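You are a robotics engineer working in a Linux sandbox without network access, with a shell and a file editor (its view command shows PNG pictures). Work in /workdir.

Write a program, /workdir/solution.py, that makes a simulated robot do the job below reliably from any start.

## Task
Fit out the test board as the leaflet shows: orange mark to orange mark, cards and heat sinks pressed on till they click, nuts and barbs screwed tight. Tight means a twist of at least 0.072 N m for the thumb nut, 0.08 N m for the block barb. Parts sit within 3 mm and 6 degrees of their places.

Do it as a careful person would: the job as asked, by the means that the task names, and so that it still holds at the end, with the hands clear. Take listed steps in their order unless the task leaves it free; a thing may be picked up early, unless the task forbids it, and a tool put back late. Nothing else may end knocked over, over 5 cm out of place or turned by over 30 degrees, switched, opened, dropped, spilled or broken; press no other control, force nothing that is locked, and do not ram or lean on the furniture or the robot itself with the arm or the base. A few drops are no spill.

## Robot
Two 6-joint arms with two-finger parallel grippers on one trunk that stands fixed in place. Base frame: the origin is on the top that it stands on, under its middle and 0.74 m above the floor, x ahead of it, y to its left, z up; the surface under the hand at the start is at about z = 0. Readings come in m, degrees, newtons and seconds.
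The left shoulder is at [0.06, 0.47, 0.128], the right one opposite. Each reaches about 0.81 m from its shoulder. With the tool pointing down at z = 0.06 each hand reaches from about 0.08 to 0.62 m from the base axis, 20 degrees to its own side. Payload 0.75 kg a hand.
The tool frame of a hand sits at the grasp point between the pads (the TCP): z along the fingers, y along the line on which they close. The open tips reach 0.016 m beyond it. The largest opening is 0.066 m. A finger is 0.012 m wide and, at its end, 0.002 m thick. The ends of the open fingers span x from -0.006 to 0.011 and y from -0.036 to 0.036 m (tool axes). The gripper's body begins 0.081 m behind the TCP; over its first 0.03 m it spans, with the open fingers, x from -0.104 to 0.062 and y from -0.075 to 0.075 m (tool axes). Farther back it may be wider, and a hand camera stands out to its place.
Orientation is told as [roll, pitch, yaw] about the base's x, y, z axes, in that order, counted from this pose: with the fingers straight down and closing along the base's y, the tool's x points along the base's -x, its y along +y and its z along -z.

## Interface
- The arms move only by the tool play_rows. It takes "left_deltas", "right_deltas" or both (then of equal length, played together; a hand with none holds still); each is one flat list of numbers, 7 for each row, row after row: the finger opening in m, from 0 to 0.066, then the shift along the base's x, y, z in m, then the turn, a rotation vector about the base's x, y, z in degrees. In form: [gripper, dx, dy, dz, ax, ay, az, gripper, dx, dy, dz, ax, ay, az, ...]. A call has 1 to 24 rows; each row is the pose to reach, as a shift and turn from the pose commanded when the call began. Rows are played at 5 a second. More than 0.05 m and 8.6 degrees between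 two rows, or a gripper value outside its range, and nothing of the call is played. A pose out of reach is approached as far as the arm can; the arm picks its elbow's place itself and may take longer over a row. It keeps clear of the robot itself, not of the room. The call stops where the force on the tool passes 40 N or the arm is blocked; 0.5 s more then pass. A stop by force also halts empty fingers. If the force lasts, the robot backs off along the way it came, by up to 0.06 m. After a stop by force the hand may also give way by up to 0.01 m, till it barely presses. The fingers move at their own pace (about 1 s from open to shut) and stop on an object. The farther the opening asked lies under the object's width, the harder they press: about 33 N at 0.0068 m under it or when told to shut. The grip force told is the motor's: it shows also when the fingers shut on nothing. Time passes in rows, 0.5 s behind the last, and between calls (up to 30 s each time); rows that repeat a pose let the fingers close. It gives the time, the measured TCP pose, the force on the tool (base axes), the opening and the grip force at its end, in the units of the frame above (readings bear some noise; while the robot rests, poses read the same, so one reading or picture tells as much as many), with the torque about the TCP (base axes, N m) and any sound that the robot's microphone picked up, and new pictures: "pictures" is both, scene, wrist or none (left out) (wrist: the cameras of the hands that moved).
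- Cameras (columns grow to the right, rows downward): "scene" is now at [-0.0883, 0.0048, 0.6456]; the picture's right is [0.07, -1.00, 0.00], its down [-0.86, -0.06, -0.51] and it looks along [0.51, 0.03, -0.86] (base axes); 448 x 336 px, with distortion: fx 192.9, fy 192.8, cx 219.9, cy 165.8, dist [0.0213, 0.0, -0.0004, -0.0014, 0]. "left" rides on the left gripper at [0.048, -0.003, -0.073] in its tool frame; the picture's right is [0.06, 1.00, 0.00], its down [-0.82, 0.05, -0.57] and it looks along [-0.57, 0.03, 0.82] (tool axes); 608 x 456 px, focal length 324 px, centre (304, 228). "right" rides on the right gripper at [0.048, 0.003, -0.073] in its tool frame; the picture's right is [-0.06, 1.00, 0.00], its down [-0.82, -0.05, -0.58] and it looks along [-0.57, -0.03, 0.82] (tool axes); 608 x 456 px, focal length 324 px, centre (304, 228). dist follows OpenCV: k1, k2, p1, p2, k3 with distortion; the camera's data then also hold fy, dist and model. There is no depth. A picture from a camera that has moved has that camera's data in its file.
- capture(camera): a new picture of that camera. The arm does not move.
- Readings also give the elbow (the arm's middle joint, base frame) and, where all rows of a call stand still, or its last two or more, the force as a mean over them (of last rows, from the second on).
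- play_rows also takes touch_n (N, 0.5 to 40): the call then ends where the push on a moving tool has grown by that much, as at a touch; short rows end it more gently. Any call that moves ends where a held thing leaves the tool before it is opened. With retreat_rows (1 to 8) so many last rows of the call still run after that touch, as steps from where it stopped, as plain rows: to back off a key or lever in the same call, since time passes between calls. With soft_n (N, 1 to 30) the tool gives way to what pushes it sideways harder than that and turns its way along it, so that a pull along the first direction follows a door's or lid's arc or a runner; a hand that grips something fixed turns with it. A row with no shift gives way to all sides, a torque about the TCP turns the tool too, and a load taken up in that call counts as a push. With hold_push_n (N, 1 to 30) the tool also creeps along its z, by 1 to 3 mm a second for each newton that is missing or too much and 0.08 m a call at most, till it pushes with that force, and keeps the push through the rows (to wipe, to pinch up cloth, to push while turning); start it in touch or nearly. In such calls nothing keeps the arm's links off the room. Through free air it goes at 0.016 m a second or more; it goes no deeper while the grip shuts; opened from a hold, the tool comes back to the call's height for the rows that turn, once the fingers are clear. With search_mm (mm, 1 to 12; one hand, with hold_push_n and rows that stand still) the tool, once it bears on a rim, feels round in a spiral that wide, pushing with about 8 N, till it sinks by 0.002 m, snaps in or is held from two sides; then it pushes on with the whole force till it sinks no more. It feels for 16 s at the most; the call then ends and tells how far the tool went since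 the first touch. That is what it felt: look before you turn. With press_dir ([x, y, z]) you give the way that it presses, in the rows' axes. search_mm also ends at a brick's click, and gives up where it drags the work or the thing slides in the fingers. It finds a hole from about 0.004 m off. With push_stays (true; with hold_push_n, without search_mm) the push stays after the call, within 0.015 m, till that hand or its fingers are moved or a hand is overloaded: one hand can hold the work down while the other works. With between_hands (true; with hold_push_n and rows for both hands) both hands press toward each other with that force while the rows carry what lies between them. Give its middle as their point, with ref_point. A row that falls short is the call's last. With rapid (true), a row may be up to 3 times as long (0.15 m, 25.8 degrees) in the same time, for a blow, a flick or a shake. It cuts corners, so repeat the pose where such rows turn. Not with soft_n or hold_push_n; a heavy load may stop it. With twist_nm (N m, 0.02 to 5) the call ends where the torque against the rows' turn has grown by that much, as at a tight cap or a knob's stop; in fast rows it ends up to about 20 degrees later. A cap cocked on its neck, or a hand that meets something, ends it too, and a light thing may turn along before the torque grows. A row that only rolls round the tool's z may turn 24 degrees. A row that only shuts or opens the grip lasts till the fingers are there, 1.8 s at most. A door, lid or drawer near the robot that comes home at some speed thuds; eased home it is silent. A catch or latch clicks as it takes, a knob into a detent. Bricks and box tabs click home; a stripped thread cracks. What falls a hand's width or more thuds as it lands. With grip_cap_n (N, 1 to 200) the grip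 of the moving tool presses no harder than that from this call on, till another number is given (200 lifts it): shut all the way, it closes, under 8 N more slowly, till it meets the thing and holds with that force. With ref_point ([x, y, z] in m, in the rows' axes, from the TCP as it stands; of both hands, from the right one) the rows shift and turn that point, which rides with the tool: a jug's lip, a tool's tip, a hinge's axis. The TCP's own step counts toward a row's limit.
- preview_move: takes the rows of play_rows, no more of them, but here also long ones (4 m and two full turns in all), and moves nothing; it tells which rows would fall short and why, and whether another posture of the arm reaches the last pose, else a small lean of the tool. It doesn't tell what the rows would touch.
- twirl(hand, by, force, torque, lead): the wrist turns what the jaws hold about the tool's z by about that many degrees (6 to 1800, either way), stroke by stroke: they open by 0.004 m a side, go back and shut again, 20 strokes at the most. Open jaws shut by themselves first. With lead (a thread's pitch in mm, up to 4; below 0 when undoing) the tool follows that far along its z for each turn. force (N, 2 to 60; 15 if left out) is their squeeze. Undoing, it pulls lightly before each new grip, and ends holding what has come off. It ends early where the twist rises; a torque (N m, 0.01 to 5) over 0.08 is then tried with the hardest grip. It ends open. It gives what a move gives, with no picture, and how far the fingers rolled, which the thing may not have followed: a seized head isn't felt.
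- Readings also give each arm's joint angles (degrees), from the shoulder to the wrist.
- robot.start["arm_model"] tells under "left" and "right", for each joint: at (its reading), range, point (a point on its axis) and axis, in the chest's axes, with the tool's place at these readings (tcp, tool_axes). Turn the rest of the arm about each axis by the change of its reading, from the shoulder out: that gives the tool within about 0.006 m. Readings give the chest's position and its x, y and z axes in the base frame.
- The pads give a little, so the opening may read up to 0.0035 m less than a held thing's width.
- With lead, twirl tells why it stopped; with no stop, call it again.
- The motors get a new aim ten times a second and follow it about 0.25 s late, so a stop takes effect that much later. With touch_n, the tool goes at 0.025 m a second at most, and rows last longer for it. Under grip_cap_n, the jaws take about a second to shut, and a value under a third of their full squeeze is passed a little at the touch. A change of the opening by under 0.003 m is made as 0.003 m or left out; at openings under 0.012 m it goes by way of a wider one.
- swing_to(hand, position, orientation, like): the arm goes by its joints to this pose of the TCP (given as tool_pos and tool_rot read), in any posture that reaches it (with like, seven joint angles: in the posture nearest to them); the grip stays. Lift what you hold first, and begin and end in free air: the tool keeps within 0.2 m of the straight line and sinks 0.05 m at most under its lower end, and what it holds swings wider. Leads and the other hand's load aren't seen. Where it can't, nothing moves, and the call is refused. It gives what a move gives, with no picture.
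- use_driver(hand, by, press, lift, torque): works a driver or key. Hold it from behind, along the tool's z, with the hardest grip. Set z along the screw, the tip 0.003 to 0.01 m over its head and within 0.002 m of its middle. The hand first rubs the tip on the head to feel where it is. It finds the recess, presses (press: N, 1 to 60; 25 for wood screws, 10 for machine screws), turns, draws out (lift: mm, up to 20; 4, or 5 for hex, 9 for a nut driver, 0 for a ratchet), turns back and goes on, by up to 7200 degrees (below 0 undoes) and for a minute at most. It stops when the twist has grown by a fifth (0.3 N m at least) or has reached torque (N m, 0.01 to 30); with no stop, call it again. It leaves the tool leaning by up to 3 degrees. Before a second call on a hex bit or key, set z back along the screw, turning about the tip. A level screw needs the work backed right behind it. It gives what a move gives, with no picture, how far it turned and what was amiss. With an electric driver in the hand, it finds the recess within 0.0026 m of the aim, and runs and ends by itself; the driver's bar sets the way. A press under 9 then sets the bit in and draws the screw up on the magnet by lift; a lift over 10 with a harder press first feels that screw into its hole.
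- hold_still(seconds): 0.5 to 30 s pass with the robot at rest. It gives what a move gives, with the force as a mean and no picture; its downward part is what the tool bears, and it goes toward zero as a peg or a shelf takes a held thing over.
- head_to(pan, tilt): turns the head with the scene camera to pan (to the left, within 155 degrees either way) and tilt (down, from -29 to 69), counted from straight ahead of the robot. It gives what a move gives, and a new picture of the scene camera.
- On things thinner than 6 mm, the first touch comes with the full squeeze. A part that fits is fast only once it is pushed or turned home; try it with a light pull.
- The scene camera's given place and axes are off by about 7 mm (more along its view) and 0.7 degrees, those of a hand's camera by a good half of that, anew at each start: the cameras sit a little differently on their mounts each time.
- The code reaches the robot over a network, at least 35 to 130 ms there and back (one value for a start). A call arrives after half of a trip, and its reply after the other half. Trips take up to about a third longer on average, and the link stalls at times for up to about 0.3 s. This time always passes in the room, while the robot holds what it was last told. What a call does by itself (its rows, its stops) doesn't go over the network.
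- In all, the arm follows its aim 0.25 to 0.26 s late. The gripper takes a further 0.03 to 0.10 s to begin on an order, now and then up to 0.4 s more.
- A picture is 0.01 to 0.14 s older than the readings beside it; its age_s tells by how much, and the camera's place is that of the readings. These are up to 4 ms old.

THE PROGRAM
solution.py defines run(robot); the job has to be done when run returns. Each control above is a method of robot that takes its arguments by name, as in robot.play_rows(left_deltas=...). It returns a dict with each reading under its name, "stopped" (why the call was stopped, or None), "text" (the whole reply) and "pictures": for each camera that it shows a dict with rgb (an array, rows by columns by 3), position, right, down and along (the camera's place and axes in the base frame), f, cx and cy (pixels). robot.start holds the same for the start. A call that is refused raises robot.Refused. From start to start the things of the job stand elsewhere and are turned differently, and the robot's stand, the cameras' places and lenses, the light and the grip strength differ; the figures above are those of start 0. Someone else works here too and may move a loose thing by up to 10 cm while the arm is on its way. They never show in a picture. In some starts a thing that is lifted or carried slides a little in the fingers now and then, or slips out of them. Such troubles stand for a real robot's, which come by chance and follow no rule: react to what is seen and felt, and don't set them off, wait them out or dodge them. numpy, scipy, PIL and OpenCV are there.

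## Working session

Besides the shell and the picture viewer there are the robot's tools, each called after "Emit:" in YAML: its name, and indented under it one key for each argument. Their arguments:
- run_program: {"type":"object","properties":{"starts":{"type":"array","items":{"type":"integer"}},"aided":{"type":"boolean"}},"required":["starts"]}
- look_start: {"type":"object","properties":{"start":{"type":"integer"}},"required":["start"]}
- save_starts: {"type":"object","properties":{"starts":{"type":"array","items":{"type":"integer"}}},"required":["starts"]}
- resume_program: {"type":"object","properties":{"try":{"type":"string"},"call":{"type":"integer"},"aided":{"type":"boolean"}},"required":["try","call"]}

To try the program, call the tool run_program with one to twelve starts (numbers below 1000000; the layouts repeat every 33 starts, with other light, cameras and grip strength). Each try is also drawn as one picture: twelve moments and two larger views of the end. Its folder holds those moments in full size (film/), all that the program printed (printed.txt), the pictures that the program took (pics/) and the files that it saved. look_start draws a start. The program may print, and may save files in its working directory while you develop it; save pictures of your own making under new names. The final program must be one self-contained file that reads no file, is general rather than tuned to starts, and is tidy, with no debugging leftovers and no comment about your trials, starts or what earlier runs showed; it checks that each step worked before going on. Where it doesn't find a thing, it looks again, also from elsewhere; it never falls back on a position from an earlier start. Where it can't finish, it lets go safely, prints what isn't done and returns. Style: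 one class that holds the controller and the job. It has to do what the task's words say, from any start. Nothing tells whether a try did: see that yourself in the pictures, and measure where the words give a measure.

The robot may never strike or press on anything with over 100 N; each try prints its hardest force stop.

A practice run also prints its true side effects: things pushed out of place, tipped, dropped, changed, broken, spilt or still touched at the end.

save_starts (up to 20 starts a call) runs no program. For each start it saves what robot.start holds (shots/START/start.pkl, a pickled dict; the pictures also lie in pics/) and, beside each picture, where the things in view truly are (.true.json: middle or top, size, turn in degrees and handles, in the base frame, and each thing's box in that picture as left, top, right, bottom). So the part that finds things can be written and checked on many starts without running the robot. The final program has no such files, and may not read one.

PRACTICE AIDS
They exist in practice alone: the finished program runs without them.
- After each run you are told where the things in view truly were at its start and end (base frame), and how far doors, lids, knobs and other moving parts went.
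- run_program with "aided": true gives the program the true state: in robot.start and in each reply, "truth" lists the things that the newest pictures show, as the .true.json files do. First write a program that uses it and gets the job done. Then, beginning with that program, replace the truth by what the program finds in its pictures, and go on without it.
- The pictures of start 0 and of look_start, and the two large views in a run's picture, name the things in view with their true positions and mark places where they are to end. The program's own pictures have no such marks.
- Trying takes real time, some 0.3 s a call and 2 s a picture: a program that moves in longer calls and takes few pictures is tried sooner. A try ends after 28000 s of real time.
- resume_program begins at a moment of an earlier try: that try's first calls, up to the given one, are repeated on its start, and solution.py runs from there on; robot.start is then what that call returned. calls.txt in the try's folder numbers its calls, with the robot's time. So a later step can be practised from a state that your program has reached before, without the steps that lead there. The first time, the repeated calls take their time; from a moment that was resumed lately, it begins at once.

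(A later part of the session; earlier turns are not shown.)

Emit:
run_program:
  starts: [0,7,4,12,1,20]
  aided: true

```text
start 0: the program ran to its end; ended at 924 s after 572 calls; force stops 0; side effects: none; picture: runs/022_start0/film.png
truly, at the start (base frame, m): processor middle [0.243, -0.183, 0.016], turned 0.0 degrees; water block middle [0.416, -0.236, 0.014], turned -174.0 degrees; mounting spring middle [0.43, -0.151, 0.009], turned -143.0 degrees; narrow heat sink middle [0.298, 0.428, 0.007], turned 167.0 degrees; long heat sink middle [0.055, 0.15, 0.007], turned 35.0 degrees; square heat sink middle [0.487, 0.466, 0.008], turned -48.0 degrees; thumb nut middle [0.193, 0.047, 0.008], turned 87.0 degrees; thumb nut middle [0.136, -0.098, 0.008], turned 3.0 degrees; thumb nut middle [0.068, -0.311, 0.008], turned -9.0 degrees; thumb nut middle [0.069, -0.225, 0.008], turned 89.0 degrees; block barb middle [0.317, -0.274, 0.014], turned -47.0 degrees; block barb middle [0.564, -0.176, 0.01], turned 1.0 degrees; memory stick middle [0.295, 0.308, 0.022], turned -90.0 degrees; memory stick middle [0.295, 0.276, 0.022], turned -90.0 degrees; memory stick middle [0.295, 0.244, 0.022], turned 90.0 degrees; memory stick middle [0.295, 0.212, 0.022], turned -90.0 degrees
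truly, at the end (base frame, m): water block middle [0.302, 0.024, 0.036], turned -90.0 degrees; mounting spring middle [0.347, 0.065, 0.039], turned 91.0 degrees; mounting spring middle [0.147, 0.039, 0.009], turned -166.0 degrees; narrow heat sink middle [0.298, 0.428, 0.007], turned 167.0 degrees; long heat sink middle [0.055, 0.15, 0.007], turned 35.0 degrees; square heat sink middle [0.487, 0.466, 0.008], turned -48.0 degrees; thumb nut middle [0.193, 0.047, 0.008], turned 87.0 degrees; thumb nut middle [0.347, -0.015, 0.055], turned 161.0 degrees; thumb nut middle [0.068, -0.311, 0.008], turned -9.0 degrees; thumb nut middle [0.069, -0.225, 0.008], turned 89.0 degrees; block barb middle [0.317, -0.274, 0.014], turned -47.0 degrees; block barb middle [0.564, -0.176, 0.01], turned 1.0 degrees; memory stick middle [0.295, 0.308, 0.022], turned -90.0 degrees; memory stick middle [0.295, 0.276, 0.022], turned -90.0 degrees; memory stick middle [0.295, 0.244, 0.022], turned 90.0 degrees; memory stick middle [0.295, 0.212, 0.022], turned -90.0 degrees

start 7: the program ran to its end; ended at 472 s after 345 calls; force stops 0; side effects: block barb is still touched; picture: runs/022_start7/film.png
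truly, at the start (base frame, m): processor middle [0.233, -0.205, 0.011], turned 3.0 degrees; water block middle [0.377, -0.214, 0.014], turned 63.0 degrees; mounting spring middle [0.025, -0.341, 0.009], turned 92.0 degrees; mounting spring middle [0.286, -0.136, 0.009], turned -168.0 degrees; narrow heat sink middle [0.113, 0.265, 0.007], turned -97.0 degrees; long heat sink middle [0.036, 0.261, 0.007], turned -38.0 degrees; square heat sink middle [0.315, 0.372, 0.008], turned 62.0 degrees; thumb nut middle [0.061, -0.047, 0.008], turned -161.0 degrees; thumb nut middle [0.132, -0.263, 0.008], turned -22.0 degrees; thumb nut middle [0.045, -0.193, 0.008], turned -109.0 degrees; thumb nut middle [0.232, -0.109, 0.013], turned -165.0 degrees; block barb middle [0.383, -0.129, 0.01], turned -111.0 degrees; block barb middle [0.094, -0.114, 0.01], turned -59.0 degrees; memory stick middle [0.245, 0.308, 0.022], turned -90.0 degrees; memory stick middle [0.245, 0.276, 0.022], turned -90.0 degrees; memory stick middle [0.245, 0.244, 0.022], turned 90.0 degrees
truly, at the end (base frame, m): water block middle [0.252, 0.024, 0.036], turned 90.0 degrees; mounting spring middle [0.113, -0.063, 0.009], turned 96.0 degrees; mounting spring middle [0.286, -0.136, 0.009], turned -168.0 degrees; narrow heat sink middle [0.113, 0.265, 0.007], turned -97.0 degrees; long heat sink middle [0.036, 0.261, 0.007], turned -38.0 degrees; square heat sink middle [0.315, 0.372, 0.008], turned 62.0 degrees; thumb nut middle [0.061, -0.047, 0.008], turned -161.0 degrees; thumb nut middle [0.132, -0.263, 0.008], turned -22.0 degrees; thumb nut middle [0.045, -0.193, 0.008], turned -109.0 degrees; block barb middle [0.252, 0.002, 0.065], turned 164.0 degrees; block barb middle [0.094, -0.114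, 0.01], turned -59.0 degrees; memory stick middle [0.245, 0.308, 0.022], turned -90.0 degrees; memory stick middle [0.245, 0.276, 0.022], turned -90.0 degrees; memory stick middle [0.245, 0.244, 0.022], turned 90.0 degrees; memory stick middle [0.245, 0.212, 0.022], turned -90.0 degrees; graphics card middle [0.502, 0.387, 0.008], turned 62.0 degrees

start 4: the program ran to its end; ended at 681 s after 469 calls; force stops 0; side effects: none; picture: runs/022_start4/film.png
truly, at the start (base frame, m): processor middle [0.281, -0.18, 0.014], turned -18.0 degrees; water block middle [0.457, -0.202, 0.014], turned 100.0 degrees; narrow heat sink middle [0.245, 0.508, 0.007], turned 52.0 degrees; long heat sink middle [0.348, 0.469, 0.007], turned 133.0 degrees; square heat sink middle [0.105, 0.261, 0.008], turned -66.0 degrees; thumb nut middle [0.163, -0.104, 0.008], turned -95.0 degrees; thumb nut middle [0.144, 0.03, 0.008], turned -61.0 degrees; thumb nut middle [0.485, -0.065, 0.008], turned 0.0 degrees; block barb middle [0.425, -0.132, 0.01], turned -129.0 degrees; block barb middle [0.267, -0.312, 0.014], turned 149.0 degrees; memory stick middle [0.295, 0.308, 0.022], turned -90.0 degrees; memory stick middle [0.295, 0.276, 0.022], turned -90.0 degrees; memory stick middle [0.295, 0.244, 0.022], turned 90.0 degrees; memory stick middle [0.295, 0.212, 0.022], turned -90.0 degrees; graphics card middle [0.427, 0.285, 0.036], turned -90.0 degrees; leaflet middle [0.62, 0.091, 0.133], turned -92.0 degrees
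truly, at the end (base frame, m): processor middle [0.281, -0.18, 0.014], turned -18.0 degrees; water block middle [0.457, -0.202, 0.014], turned 100.0 degrees; narrow heat sink middle [0.235, 0.025, 0.027], turned -90.0 degrees; long heat sink middle [0.395, 0.07, 0.023], turned 90.0 degrees; square heat sink middle [0.395, -0.023, 0.024], turned -90.0 degrees; thumb nut middle [0.166, 0.102, 0.008], turned 94.0 degrees; thumb nut middle [0.485, -0.065, 0.008], turned 0.0 degrees; block barb middle [0.425, -0.132, 0.01], turned -129.0 degrees; block barb middle [0.267, -0.312, 0.014], turned 149.0 degrees; memory stick middle [0.295, 0.308, 0.022], turned -90.0 degrees; memory stick middle [0.295, 0.276, 0.022], turned -90.0 degrees; memory stick middle [0.295, 0.244, 0.022], turned 90.0 degrees; memory stick middle [0.295, 0.212, 0.022], turned -90.0 degrees; graphics card middle [0.429, 0.035, 0.049], turned -90.0 degrees; gold bent tube middle [0.323, -0.541, 0.041], turned -27.0 degrees; green bent tube middle [0.331, -0.493, 0.04], turned -18.0 degrees

start 12: the program ran to its end; ended at 458 s after 311 calls; force stops 0; side effects: graphics card is still touched; picture: runs/022_start12/film.png
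truly, at the start (base frame, m): processor middle [0.243, -0.224, 0.01], turned 13.0 degrees; water block middle [0.446, -0.198, 0.014], turned -73.0 degrees; mounting spring middle [0.376, -0.314, 0.009], turned -144.0 degrees; mounting spring middle [0.071, -0.203, 0.009], turned 88.0 degrees; mounting spring middle [0.152, -0.153, 0.009], turned -159.0 degrees; mounting spring middle [0.457, -0.049, 0.014], turned -33.0 degrees; narrow heat sink middle [0.215, 0.524, 0.007], turned -95.0 degrees; long heat sink middle [0.403, 0.428, 0.007], turned 29.0 degrees; square heat sink middle [0.282, 0.385, 0.008], turned 8.0 degrees; thumb nut middle [0.168, -0.118, 0.008], turned 7.0 degrees; thumb nut middle [0.489, -0.307, 0.008], turned -23.0 degrees; thumb nut middle [0.133, 0.061, 0.008], turned 37.0 degrees; thumb nut middle [0.309, -0.131, 0.008], turned -153.0 degrees; block barb middle [0.161, -0.063, 0.01], turned 64.0 degrees; block barb middle [0.166, -0.311, 0.01], turned -109.0 degrees; memory stick middle [0.295, 0.308, 0.022], turned -90.0 degrees
truly, at the end (base frame, m): processor middle [0.243, -0.224, 0.01], turned 13.0 degrees; water block middle [0.446, -0.198, 0.014], turned -73.0 degrees; mounting spring middle [0.071, -0.203, 0.009], turned 88.0 degrees; mounting spring middle [0.152, -0.153, 0.009], turned -159.0 degrees; narrow heat sink middle [0.215, 0.524, 0.007], turned -95.0 degrees; long heat sink middle [0.403, 0.428, 0.007], turned 29.0 degrees; square heat sink middle [0.282, 0.385, 0.008], turned 8.0 degrees; thumb nut middle [0.168, -0.118, 0.008], turned 7.0 degrees; thumb nut middle [0.489, -0.307, 0.008], turned -23.0 degrees; thumb nut middle [0.133, 0.061, 0.008], turned 37.0 degrees; thumb nut middle [0.309, -0.131, 0.008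], turned -153.0 degrees; block barb middle [0.161, -0.063, 0.01], turned 64.0 degrees; block barb middle [0.166, -0.311, 0.01], turned -109.0 degrees; memory stick middle [0.303, 0.103, 0.036], turned -90.0 degrees; memory stick middle [0.303, 0.126, 0.035], turned -90.0 degrees; memory stick middle [0.295, 0.244, 0.022], turned 90.0 degrees

start 1: the program ran to its end; ended at 514 s after 336 calls; force stops 0; side effects: none; picture: runs/022_start1/film.png
truly, at the start (base frame, m): processor middle [0.242, -0.209, 0.012], turned 0.0 degrees; water block middle [0.438, -0.254, 0.014], turned 152.0 degrees; mounting spring middle [0.329, -0.236, 0.013], turned -124.0 degrees; mounting spring middle [0.462, -0.139, 0.009], turned 139.0 degrees; narrow heat sink middle [0.12, 0.072, 0.007], turned 43.0 degrees; long heat sink middle [0.176, 0.358, 0.007], turned 162.0 degrees; square heat sink middle [0.498, 0.442, 0.008], turned -74.0 degrees; thumb nut middle [0.481, -0.068, 0.008], turned 85.0 degrees; thumb nut middle [0.17, -0.122, 0.008], turned 155.0 degrees; thumb nut middle [0.212, -0.102, 0.013], turned -111.0 degrees; thumb nut middle [0.036, -0.138, 0.008], turned 23.0 degrees; block barb middle [0.145, -0.054, 0.01], turned -110.0 degrees; block barb middle [0.378, -0.144, 0.01], turned -125.0 degrees; memory stick middle [0.295, 0.308, 0.022], turned -90.0 degrees; memory stick middle [0.295, 0.276, 0.022], turned -90.0 degrees; memory stick middle [0.295, 0.244, 0.022], turned 90.0 degrees
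truly, at the end (base frame, m): processor middle [0.303, 0.025, 0.02], turned -90.0 degrees; water block middle [0.303, 0.025, 0.036], turned -90.0 degrees; mounting spring middle [0.153, 0.0, 0.009], turned 81.0 degrees; narrow heat sink middle [0.362, 0.419, 0.01], turned -5.0 degrees; long heat sink middle [0.176, 0.358, 0.007], turned 162.0 degrees; square heat sink middle [0.498, 0.442, 0.008], turned -74.0 degrees; thumb nut middle [0.212, -0.102, 0.013], turned -111.0 degrees; thumb nut middle [0.036, -0.138, 0.008], turned 23.0 degrees; block barb middle [0.254, 0.422, 0.01], turned 148.0 degrees; block barb middle [0.378, -0.144, 0.01], turned -125.0 degrees; memory stick middle [0.295, 0.308, 0.022], turned -90.0 degrees; memory stick middle [0.295, 0.276, 0.022], turned -90.0 degrees; memory stick middle [0.295, 0.244, 0.022], turned 90.0 degrees; memory stick middle [0.295, 0.212, 0.022], turned -90.0 degrees; graphics card middle [0.487, 0.257, 0.008], turned 90.0 degrees; gold bent tube middle [0.323, -0.541, 0.041], turned -27.0 degrees

start 20: the program ran to its end; ended at 667 s after 427 calls; force stops 0; side effects: none; picture: runs/022_start20/film.png
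truly, at the start (base frame, m): processor middle [0.244, -0.208, 0.013], turned 3.0 degrees; water block middle [0.495, -0.258, 0.014], turned -91.0 degrees; mounting spring middle [0.078, 0.034, 0.009], turned 64.0 degrees; mounting spring middle [0.292, -0.222, 0.013], turned -61.0 degrees; mounting spring middle [0.164, -0.286, 0.009], turned -177.0 degrees; mounting spring middle [0.454, -0.142, 0.009], turned 28.0 degrees; narrow heat sink middle [0.221, 0.44, 0.007], turned 67.0 degrees; long heat sink middle [0.096, 0.309, 0.007], turned 11.0 degrees; square heat sink middle [0.313, 0.433, 0.008], turned 51.0 degrees; thumb nut middle [0.166, -0.009, 0.008], turned -46.0 degrees; thumb nut middle [0.082, -0.163, 0.008], turned 91.0 degrees; thumb nut middle [0.317, -0.137, 0.008], turned 93.0 degrees; thumb nut middle [0.201, -0.138, 0.008], turned 78.0 degrees; block barb middle [0.086, -0.071, 0.01], turned 167.0 degrees; block barb middle [0.404, -0.17, 0.01], turned 64.0 degrees; memory stick middle [0.295, 0.308, 0.022], turned -90.0 degrees
truly, at the end (base frame, m): processor middle [0.244, -0.208, 0.013], turned 3.0 degrees; water block middle [0.495, -0.258, 0.014], turned -91.0 degrees; mounting spring middle [0.078, 0.034, 0.009], turned 64.0 degrees; mounting spring middle [0.292, -0.222, 0.013], turned -61.0 degrees; mounting spring middle [0.164, -0.286, 0.009], turned -177.0 degrees; narrow heat sink middle [0.221, 0.44, 0.007], turned 67.0 degrees; long heat sink middle [0.395, 0.07, 0.023], turned -90.0 degrees; square heat sink middle [0.313, 0.433, 0.008], turned 51.0 degrees; thumb nut middle [0.166, -0.009, 0.008], turned -46.0 degrees; thumb nut middle [0.082, -0.163, 0.008], turned 91.0 degrees; thumb nut middle [0.317, -0.137,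 0.008], turned 93.0 degrees; thumb nut middle [0.201, -0.138, 0.008], turned 78.0 degrees; block barb middle [0.086, -0.071, 0.01], turned 167.0 degrees; block barb middle [0.404, -0.17, 0.01], turned 64.0 degrees; memory stick middle [0.303, 0.103, 0.035], turned -90.0 degrees; memory stick middle [0.295, 0.276, 0.022], turned -90.0 degrees
```

```bash
cd /workdir; ls runs | tail -12; cat dev/lg.sh; for s in 12 7; do echo ==== $s; tail -30 runs/022_start$s/out.txt | cut -c1-250; done
```

```text
019_start3
020_start0
020_start1
020_start4
020_start5
021_start3
022_start0
022_start1
022_start12
022_start20
022_start4
022_start7
#!/bin/bash
# lg.sh run [extra exclusion regex]
grep -v -E "^saved|stops so far: [0-9]+, the hardest at [0-9]+ N  $|stray \[${2:+|$2}" /workdir/runs/$1/out.txt | sed -e 's/; the commanded pose.*//' -e "s/stray change.*//" -e "s/{'stopped.*//" -e 's/-0\.0\b/0/g' -e 's/\b0\.0\b/0/g' -e 's/  */ /g' | cut -c1-230
==== 12
     take graphics card right 9 lean 59 w 16.5 fits True
 255 stand-off [0.4 0.3 -0.2 | -0.0 -0.1 0.2] 0.16  
Trying again: the graphics card is not where it was.
Trying again: there is no place for the graphics card.
     hand over from left
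 262 grip [-0.1 -0.0 0.2 | -0.4 -0.3 -0.2] 0.60 [0.1 0.4 -3.8 | -0.7 10.9 1.5]  
     take graphics card right 9 lean 30 w 16.5 fits True
 265 stand-off [1.1 0.5 -0.5 | -0.0 0.1 0.1] 0.20  
Trying again: the graphics card is not where it was.
Trying again: there is no place for the graphics card.
     hand over from left
 272 grip [-0.1 -0.1 0.3 | -0.2 -0.1 -0.1] 0.65 [-0.0 0.3 -3.5 | -0.9 10.8 1.4]  
     take graphics card right 9 lean 30 w 16.5 fits True
 275 stand-off [0.5 1.0 0.2 | -0.1 0.1 -0.2] 0.19  
Trying again: the graphics card is not where it was.
Trying again: there is no place for the graphics card.
     hand over from left
 282 grip [-0.0 -0.1 0.1 | 0.2 -0.2 0.0] 0.62 [-0.1 0.2 -3.4 | -0.7 10.6 1.4]  
     take graphics card right 9 lean 12 w 16.5 fits True
 285 stand-off [0.7 0.3 -0.1 | 0.1 -0.1 -0.5] 0.12  
Trying again: the graphics card is not where it was.
Trying again: there is no place for the graphics card.
     hand over from left
 292 grip [0.1 -0.1 0.8 | 2.0 1.2 0.7] 0.51 [0.0 0.0 -2.6 | 1.2 11.8 2.2]  
     take graphics card right 9 lean 68 w 16.5 fits True
 295 stand-off [0.2 0.2 0.1 | -0.0 0.1 -0.1] 0.14  
Trying again: the graphics card is not where it was.
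GAVE UP the graphics card does not get fitted
LEFT [('processor', 1), ('long heat sink', 1), ('square heat sink', 1), ('narrow heat sink', 1), ('water block', 1), ('mounting spring', 4), ('thumb nut', 4), ('block barb', 2), ('memory stick', 2), ('graphics card', 1)]
saved state.pkl 311 calls 754 s real 60.2 s cpu, t 457.9
==== 7
           ~~~~~~~~^^^^^^^^^^^^^^^^^^^^^^^^^^^^^^^^^^^^^
  File "/workdir/dev/x_base.py", line 57, in fit
    def fit(s,arm,seat,pose): s.mark(); return super().fit(arm,seat,pose)
                                               ~~~~~~~~~~~^^^^^^^^^^^^^^^
  File "/workdir/dev/job.py", line 2092, in fit
    self.insert(arm, pose)
    ~~~~~~~~~~~^^^^^^^^^^^
  File "/workdir/dev/job.py", line 1998, in insert
    ok = self.settle(arm, nudged(true_tool(arm, touch - 3 * dip), arm.stray), arm.grip @ frame(kind.foot), leeway)
  File "/workdir/dev/job.py", line 1252, in settle
    self.play(arm, [arm.q + steps[np.argmin(left)]] * 3)
    ~~~~~~~~~^^^^^^^^^^^^^^^^^^^^^^^^^^^^^^^^^^^^^^^^^^^
  File "/workdir/dev/x_base.py", line 38, in play
    q0,l0=arm.q,arm.aim; ok=super().play(arm,rows,opening,touches,**o); s.moves.append((s.n,arm.name,q0,l0,np.array(rows),arm.q,arm.aim,np.r_[arm.force,arm.torque],ok,{**o,'touches':touches})); return ok
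                            ~~~~~~~~~~~~^^^^^^^^^^^^^^^^^^^^^^^^^^^^^^
  File "/workdir/dev/job.py", line 1192, in play
    reply = self.call('play_rows', **{f'{arm.name}_deltas': deltas.ravel().tolist()}, pictures='none', **options)
  File "/workdir/dev/x_base.py", line 33, in call
    r=super().call(control,**a); s.n+=1; s.heed(r)
  File "/workdir/dev/job.py", line 1153, in call
    self.reply = getattr(self.robot, control)(**arguments)
                 ~~~~~~~~~~~~~~~~~~~~~~~~~~~~^^^^^^^^^^^^^
           ~~~~~~~~~~~~^^
Refused: row 1 steps farther than a row can; nothing moved

saved state.pkl 344 calls 799 s real 39.2 s cpu, t None
```

```bash
cd /workdir; wc -l src/*.py dev/x_base.py; cat src/85_fit.py
```

```text
   241 src/10_geometry.py
   110 src/15_solids.py
    33 src/20_pads.py
   134 src/22_room.py
   162 src/24_parts.py
   112 src/30_camera.py
    95 src/35_fit.py
   235 src/40_search.py
   417 src/60_robot.py
   185 src/70_find.py
    98 src/75_plan.py
   156 src/80_handle.py
   227 src/85_fit.py
    73 dev/x_base.py
  2278 total

    # -------------------------------------------------------------------------- fitting

    def height_over(self, arm, pose):
        return gap(self.held_pose(arm), pose)[2]

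    def insert(self, arm, pose):
        """Lowers the held part onto its studs or into its slot or socket, till it is lodged there.

        The last stretch before the first touch is the shoulder's alone, as one joint strays less than several."""
        kind = arm.load.kind
        leeway = np.r_[0.35, 0.35, 1.3, 1.2 * DEG, 1.2 * DEG, 0.45 / kind.radius if kind.folds else 10 * DEG]
        for attempt in range(8):
            self.slide(arm, raised(pose, kind.entry + 7) @ invert(arm.grip), speed=6, rest=2)
            self.check_grip(arm)
            guess = frame(np.r_[self.random.normal(0, 0.2 * min(attempt, 4), 2), kind.entry]) @ pose
            touch = joints_for(arm, nudged(guess @ invert(arm.grip), -arm.stray))
            dip = -np.eye(6)[1] / jacobian(touch)[2, 1]
            n = self.n
            ok = self.settle(arm, nudged(true_tool(arm, touch - 3 * dip), arm.stray), arm.grip @ frame(kind.foot), leeway)
            self.note('aimed', arm.load, ok, self.n - n, gap(self.held_pose(arm), pose))
            travel = self.height_over(arm, pose) - kind.entry + 4.5
            self.play(arm, arm.q + np.outer([0.3, 0.6, 0.85, 1, 1], travel * dip), touches=True)
            height = self.height_over(arm, pose)
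            self.note('dipped', arm.load, gap(self.held_pose(arm), pose), arm.force)
            if kind.lodged + 1.5 < height < kind.entry - 2:
                self.slide(arm, raised(self.tool(arm), kind.lodged - 3 - height), speed=3, rest=2, touches=True)
                self.note('lowered', arm.load, gap(self.held_pose(arm), pose), arm.force)
            if self.height_over(arm, pose) < kind.lodged + min(0.6 * kind.entry, 1.5 + 0.05 * kind.entry):
                return
            self.slide(arm, raised(self.tool(arm), kind.entry + 3 - self.height_over(arm, pose)), speed=4)
        raise Setback(f'the {kind.name} does not go in')

    def bearing(self, arm, force):
        """The joints' aims at which the tool bears down on what it touches with about that force."""
        return arm.q - force * jacobian(arm.q)[2] / STIFFNESS

    def press(self, arm, limit):
        """Bears down harder and harder, till a click is heard or the force has reached the limit."""
        lowest = self.tool(arm)[2, 3] - 11
        for force in np.arange(8, 70, 4):
            if self.clicked or arm.force[2] > limit or self.reply['stopped'] or self.tool(arm)[2, 3] < lowest:
                break
            self.play(arm, [self.bearing(arm, force)] * 2, touches=True)
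            self.note('press', None, force, arm.force, self.tool(arm)[2, 3] - lowest - 11, self.clicked)
        self.relax(arm)

    def press_on_top(self, arm, part):
        """Presses a lodged part home with the shut fingertips."""
        spot = carry(part.pose, np.array([np.r_[part.kind.foot[:2] / 2, part.kind.half[2]]]))[0]
        tool = frame(spot, self.tool(arm)[:3, :3]) @ frame((-PAD_MIDDLE, 0, -TIP))
        self.set_fingers(arm, 0)
        self.slide(arm, raised(tool, 15), raised(tool, 6), speed=10, rest=2)
        self.look(arm)
        self.settle(arm, raised(tool, 5), frame(TIP * Z), np.r_[0.7, 0.7, 2, [3 * DEG] * 3])
        self.slide(arm, raised(tool, -3), speed=3, rest=2, touches=True)
        self.press(arm, 34)
        self.slide(arm, raised(self.tool(arm), STAND_OFF), speed=10, rest=2)

    def roll(self, arm, goal, pace, push=0, **options):
        """Turns the last joint to the goal at that pace (degrees a row). Tells whether it got there."""
        rows = np.tile(self.bearing(arm, push), (int(abs(goal - arm.q[5]) / (pace * DEG)) + 1, 1))
        rows[:, 5] = np.linspace(arm.q[5], goal, len(rows) + 1)[1:]
        return self.play(arm, rows, touches=push > 0, rapid=pace > 8, **options)

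    def regrip(self, arm, pose, squeeze):
        """Opens the fingers, rolls the hand back and shuts it again on a round part that stands at the pose."""
        kind = arm.load.kind
        self.play(arm, [arm.q], kind.width[arm.grasp] + 8)
        self.roll(arm, -STROKE, 22)
        tool = facing(-Z, self.tool(arm)[:3, 1], (pose @ kind.grasps[arm.grasp])[:3, 3])
        self.note('regrip', arm.load, gap(self.tool(arm), tool))
        self.settle(arm, tool, frame(10 * Z), np.r_[1.3, 1.3, 1.6, 2 * DEG, 2 * DEG, 10 * DEG], 5)
        self.shut(arm, squeeze)
        if not self.holds(arm):
            raise Setback(f'the {kind.name} has come off')

    def screw(self, arm, pose):
        """Screws the lodged part down, lightly and stroke by stroke, then firmly and slowly. Tells whether it is tight."""
        kind, height = arm.load.kind, arm.load.kind.lodged
        self.shut(arm, 12)
        while height > -3.5 * kind.pitch:
            start = arm.q[5]
            free = self.roll(arm, STROKE, 22, 3 * (height > kind.lodged - 1.5 * kind.pitch), twist_nm=0.06)
            height -= kind.pitch * max(arm.q[5] - start, 1) / (2 * np.pi)
            self.note('stroke', arm.load, free, (arm.q[5] - start) / DEG, height, arm.torque, arm.force, arm.width)
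            if not free:
                self.regrip(arm, raised(pose, np.clip(height, 0, None)), 200)
                start = arm.q[5]
                tight = not self.roll(arm, arm.q[5] + 70 * DEG, 3, twist_nm=1.6 * kind.torque)
                self.note('tighten', arm.load, tight, (arm.q[5] - start) / DEG, arm.torque, arm.force, arm.width)
                if tight:
                    return True
            self.regrip(arm, raised(pose, max(height, 0)), 12)
        return False

    def sits(self, part, pose, arms):
        """Tells from new pictures whether the part sits at the pose."""
        kind, sights = part.kind, self.sights_of(part, self.look_closely(part, arms))
        fits = [fit_edges(sights, raised(pose, height), doubt_of((1, 1, 2), 3 if kind.folds else 1), reaches=(6, 3, 2, 2))
                for height in np.arange(0, min(kind.entry, 7) + 1, 2)]
        seen, _, share = max(fits, key=lambda fit: fit[2])
        misses = carry(seen, kind.model.corners) - carry(pose, kind.model.corners)
        proud = misses[:, 2].max() if kind.folds else misses[:, 2].mean()
        part.pose = seen if share > 0.25 else part.pose
        self.note('verified', part, gap(seen, pose), share, 'proud', proud)
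        return share > 0.25 and length(misses[:, :2].mean(0)) < 2.5 and proud < min(0.6 * kind.entry, 2.5)

    def fit(self, arm, seat, pose):
        """Fits the held part at that seat, and notes it as seated if the sound, the twist and the pictures agree."""
        part, kind = arm.load, arm.load.kind
        self.travel(arm, joints_for(arm, raised(pose, kind.entry + 25) @ invert(arm.grip)))
        self.clicked = False
        self.insert(arm, pose)
        if kind.way == 'press':
            self.press(arm, 22)
        tight = kind.way == 'screw' and self.screw(arm, pose)
        self.let_go(arm)
        part.pose = raised(pose, 0 if self.clicked or tight else kind.lodged)
        if kind.way == 'press' and not self.clicked:
            self.press_on_top(arm, part)
        if not (self.sits(part, pose, [arm, self.other(arm)]) and (kind.way == 'lay' or tight or self.clicked)):
            raise Setback(f'the {kind.name} is not home')
        part.seat = seat

    # -------------------------------------------------------------------------- the order of work

    def start_up(self):
        """Finds the board, the arms' errors, the leaflet and the parts."""
        self.find_board()
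        views = []
        for arm in self.nearest_arms(np.zeros(2)):
            self.furnish(75, 30)
            views += self.calibrate(arm)
        views = [self.place_view(view) for view in views]
        self.find_leaflet(views)
        self.take_stock(views, TABLE, True)

    def advance(self, part, aside=False):
        """Takes a part to its seat, or to a stop on the table. Tells whether there was a way to take it."""
        plan = self.plan(part, False, aside) if self.holder(part) else self.pick_up(part, aside)
        for _ in range(4 if plan else 0):
            if self.holder(part):
                self.move_on(self.holder(part), plan)
        return plan is not None

    def on_board(self, part):
        points = carry(part.pose, part.kind.outline)
        return touching(points * (1, 1, 0) + 10 * Z, -2, [(PCB, UPRIGHT)]).any()

    def next_part(self, kind):
        """The part to deal with next: one in hand, one in trouble, one that lies on the board, or the handiest."""
        def rank(part):
            ease = self.choose_grasp(part, self.plan(part, False))[0] if part.kind is kind else 0
            return not self.holder(part), part.failures % 4 == 0, not self.on_board(part), ease

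        return min((part for part in self.loose_parts()
                    if part.kind is kind or self.holder(part) or self.on_board(part) and part.failures < 3), key=rank)

    def make_room(self, part):
        """Sets the nearest loose neighbour of a part aside."""
        own = cKDTree(carry(part.pose, part.kind.outline))
        gaps = [(own.query(carry(other.pose, other.kind.outline))[0].min(), other)
                for other in self.loose_parts() if other is not part]
        for distance, other in sorted(gaps, key=lambda entry: entry[0]):
            if distance < 70 and self.advance(other, True):
                return
        raise Setback(f'no grasp gets the {part.kind.name} fitted')

    def recover(self):
        """After a setback: notes a part that has been lost, and gets the hands clear of what is around them."""
        for arm in self.arms:
            self.relax(arm)
            if arm.load is not None and not self.holds(arm):
                part, pose, arm.load = arm.load, self.held_pose(arm), None
                part.pose = dropped(part.kind, pose[None], self.ground(part))[0]
            if not self.is_free(arm, arm.q[None], 2, alone=True)[0]:
                tool = self.tool(arm)
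                goal = backed(tool, STAND_OFF) if arm.load is None else raised(tool, 30)
                self.follow(arm, self.straight_way(arm, tool, goal), 8, rest=2)

    def add(self, kind):
        """Fits one more part of that kind."""
        wanted = len(self.free_seats(kind)) - 1
        for _ in range(14):
            if self.missing(kind) and len(self.free_arms()) == 2:
                self.search(kind)
            part = self.next_part(kind)
            try:
                awkward = self.holder(part) is not None and part.failures % 2 == 0
                if not self.advance(part, part.kind is not kind or awkward):
                    self.make_room(part)
            except Setback as setback:
                print(f'Trying again: {setback}.')
                part.failures += 1
                self.recover()
            if len(self.free_seats(kind)) == wanted:
                return
        raise Setback(f'the {kind.name} does not get fitted')

    def stand_down(self):
        """Puts down what the hands still hold, and takes them clear of the board."""
        for arm in self.arms:
            for _ in range(3):
                try:
                    if arm.load is not None:
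                        self.advance(arm.load, True)
                except Setback:
                    self.recover()
        for arm in self.arms:
            self.park(arm)

    def run(self):
        try:
            self.start_up()
            for kind in KINDS:
                while self.free_seats(kind):
                    self.add(kind)
        except Setback as setback:
            left = ', '.join(f'{len(self.free_seats(kind))} x {kind.name}' for kind in KINDS if self.free_seats(kind))
            print(f'Stopped: {setback}. Not done: {left}.')
        if self.fixed is not None:
            self.stand_down()


def run(robot):
    Job(robot).run()
```

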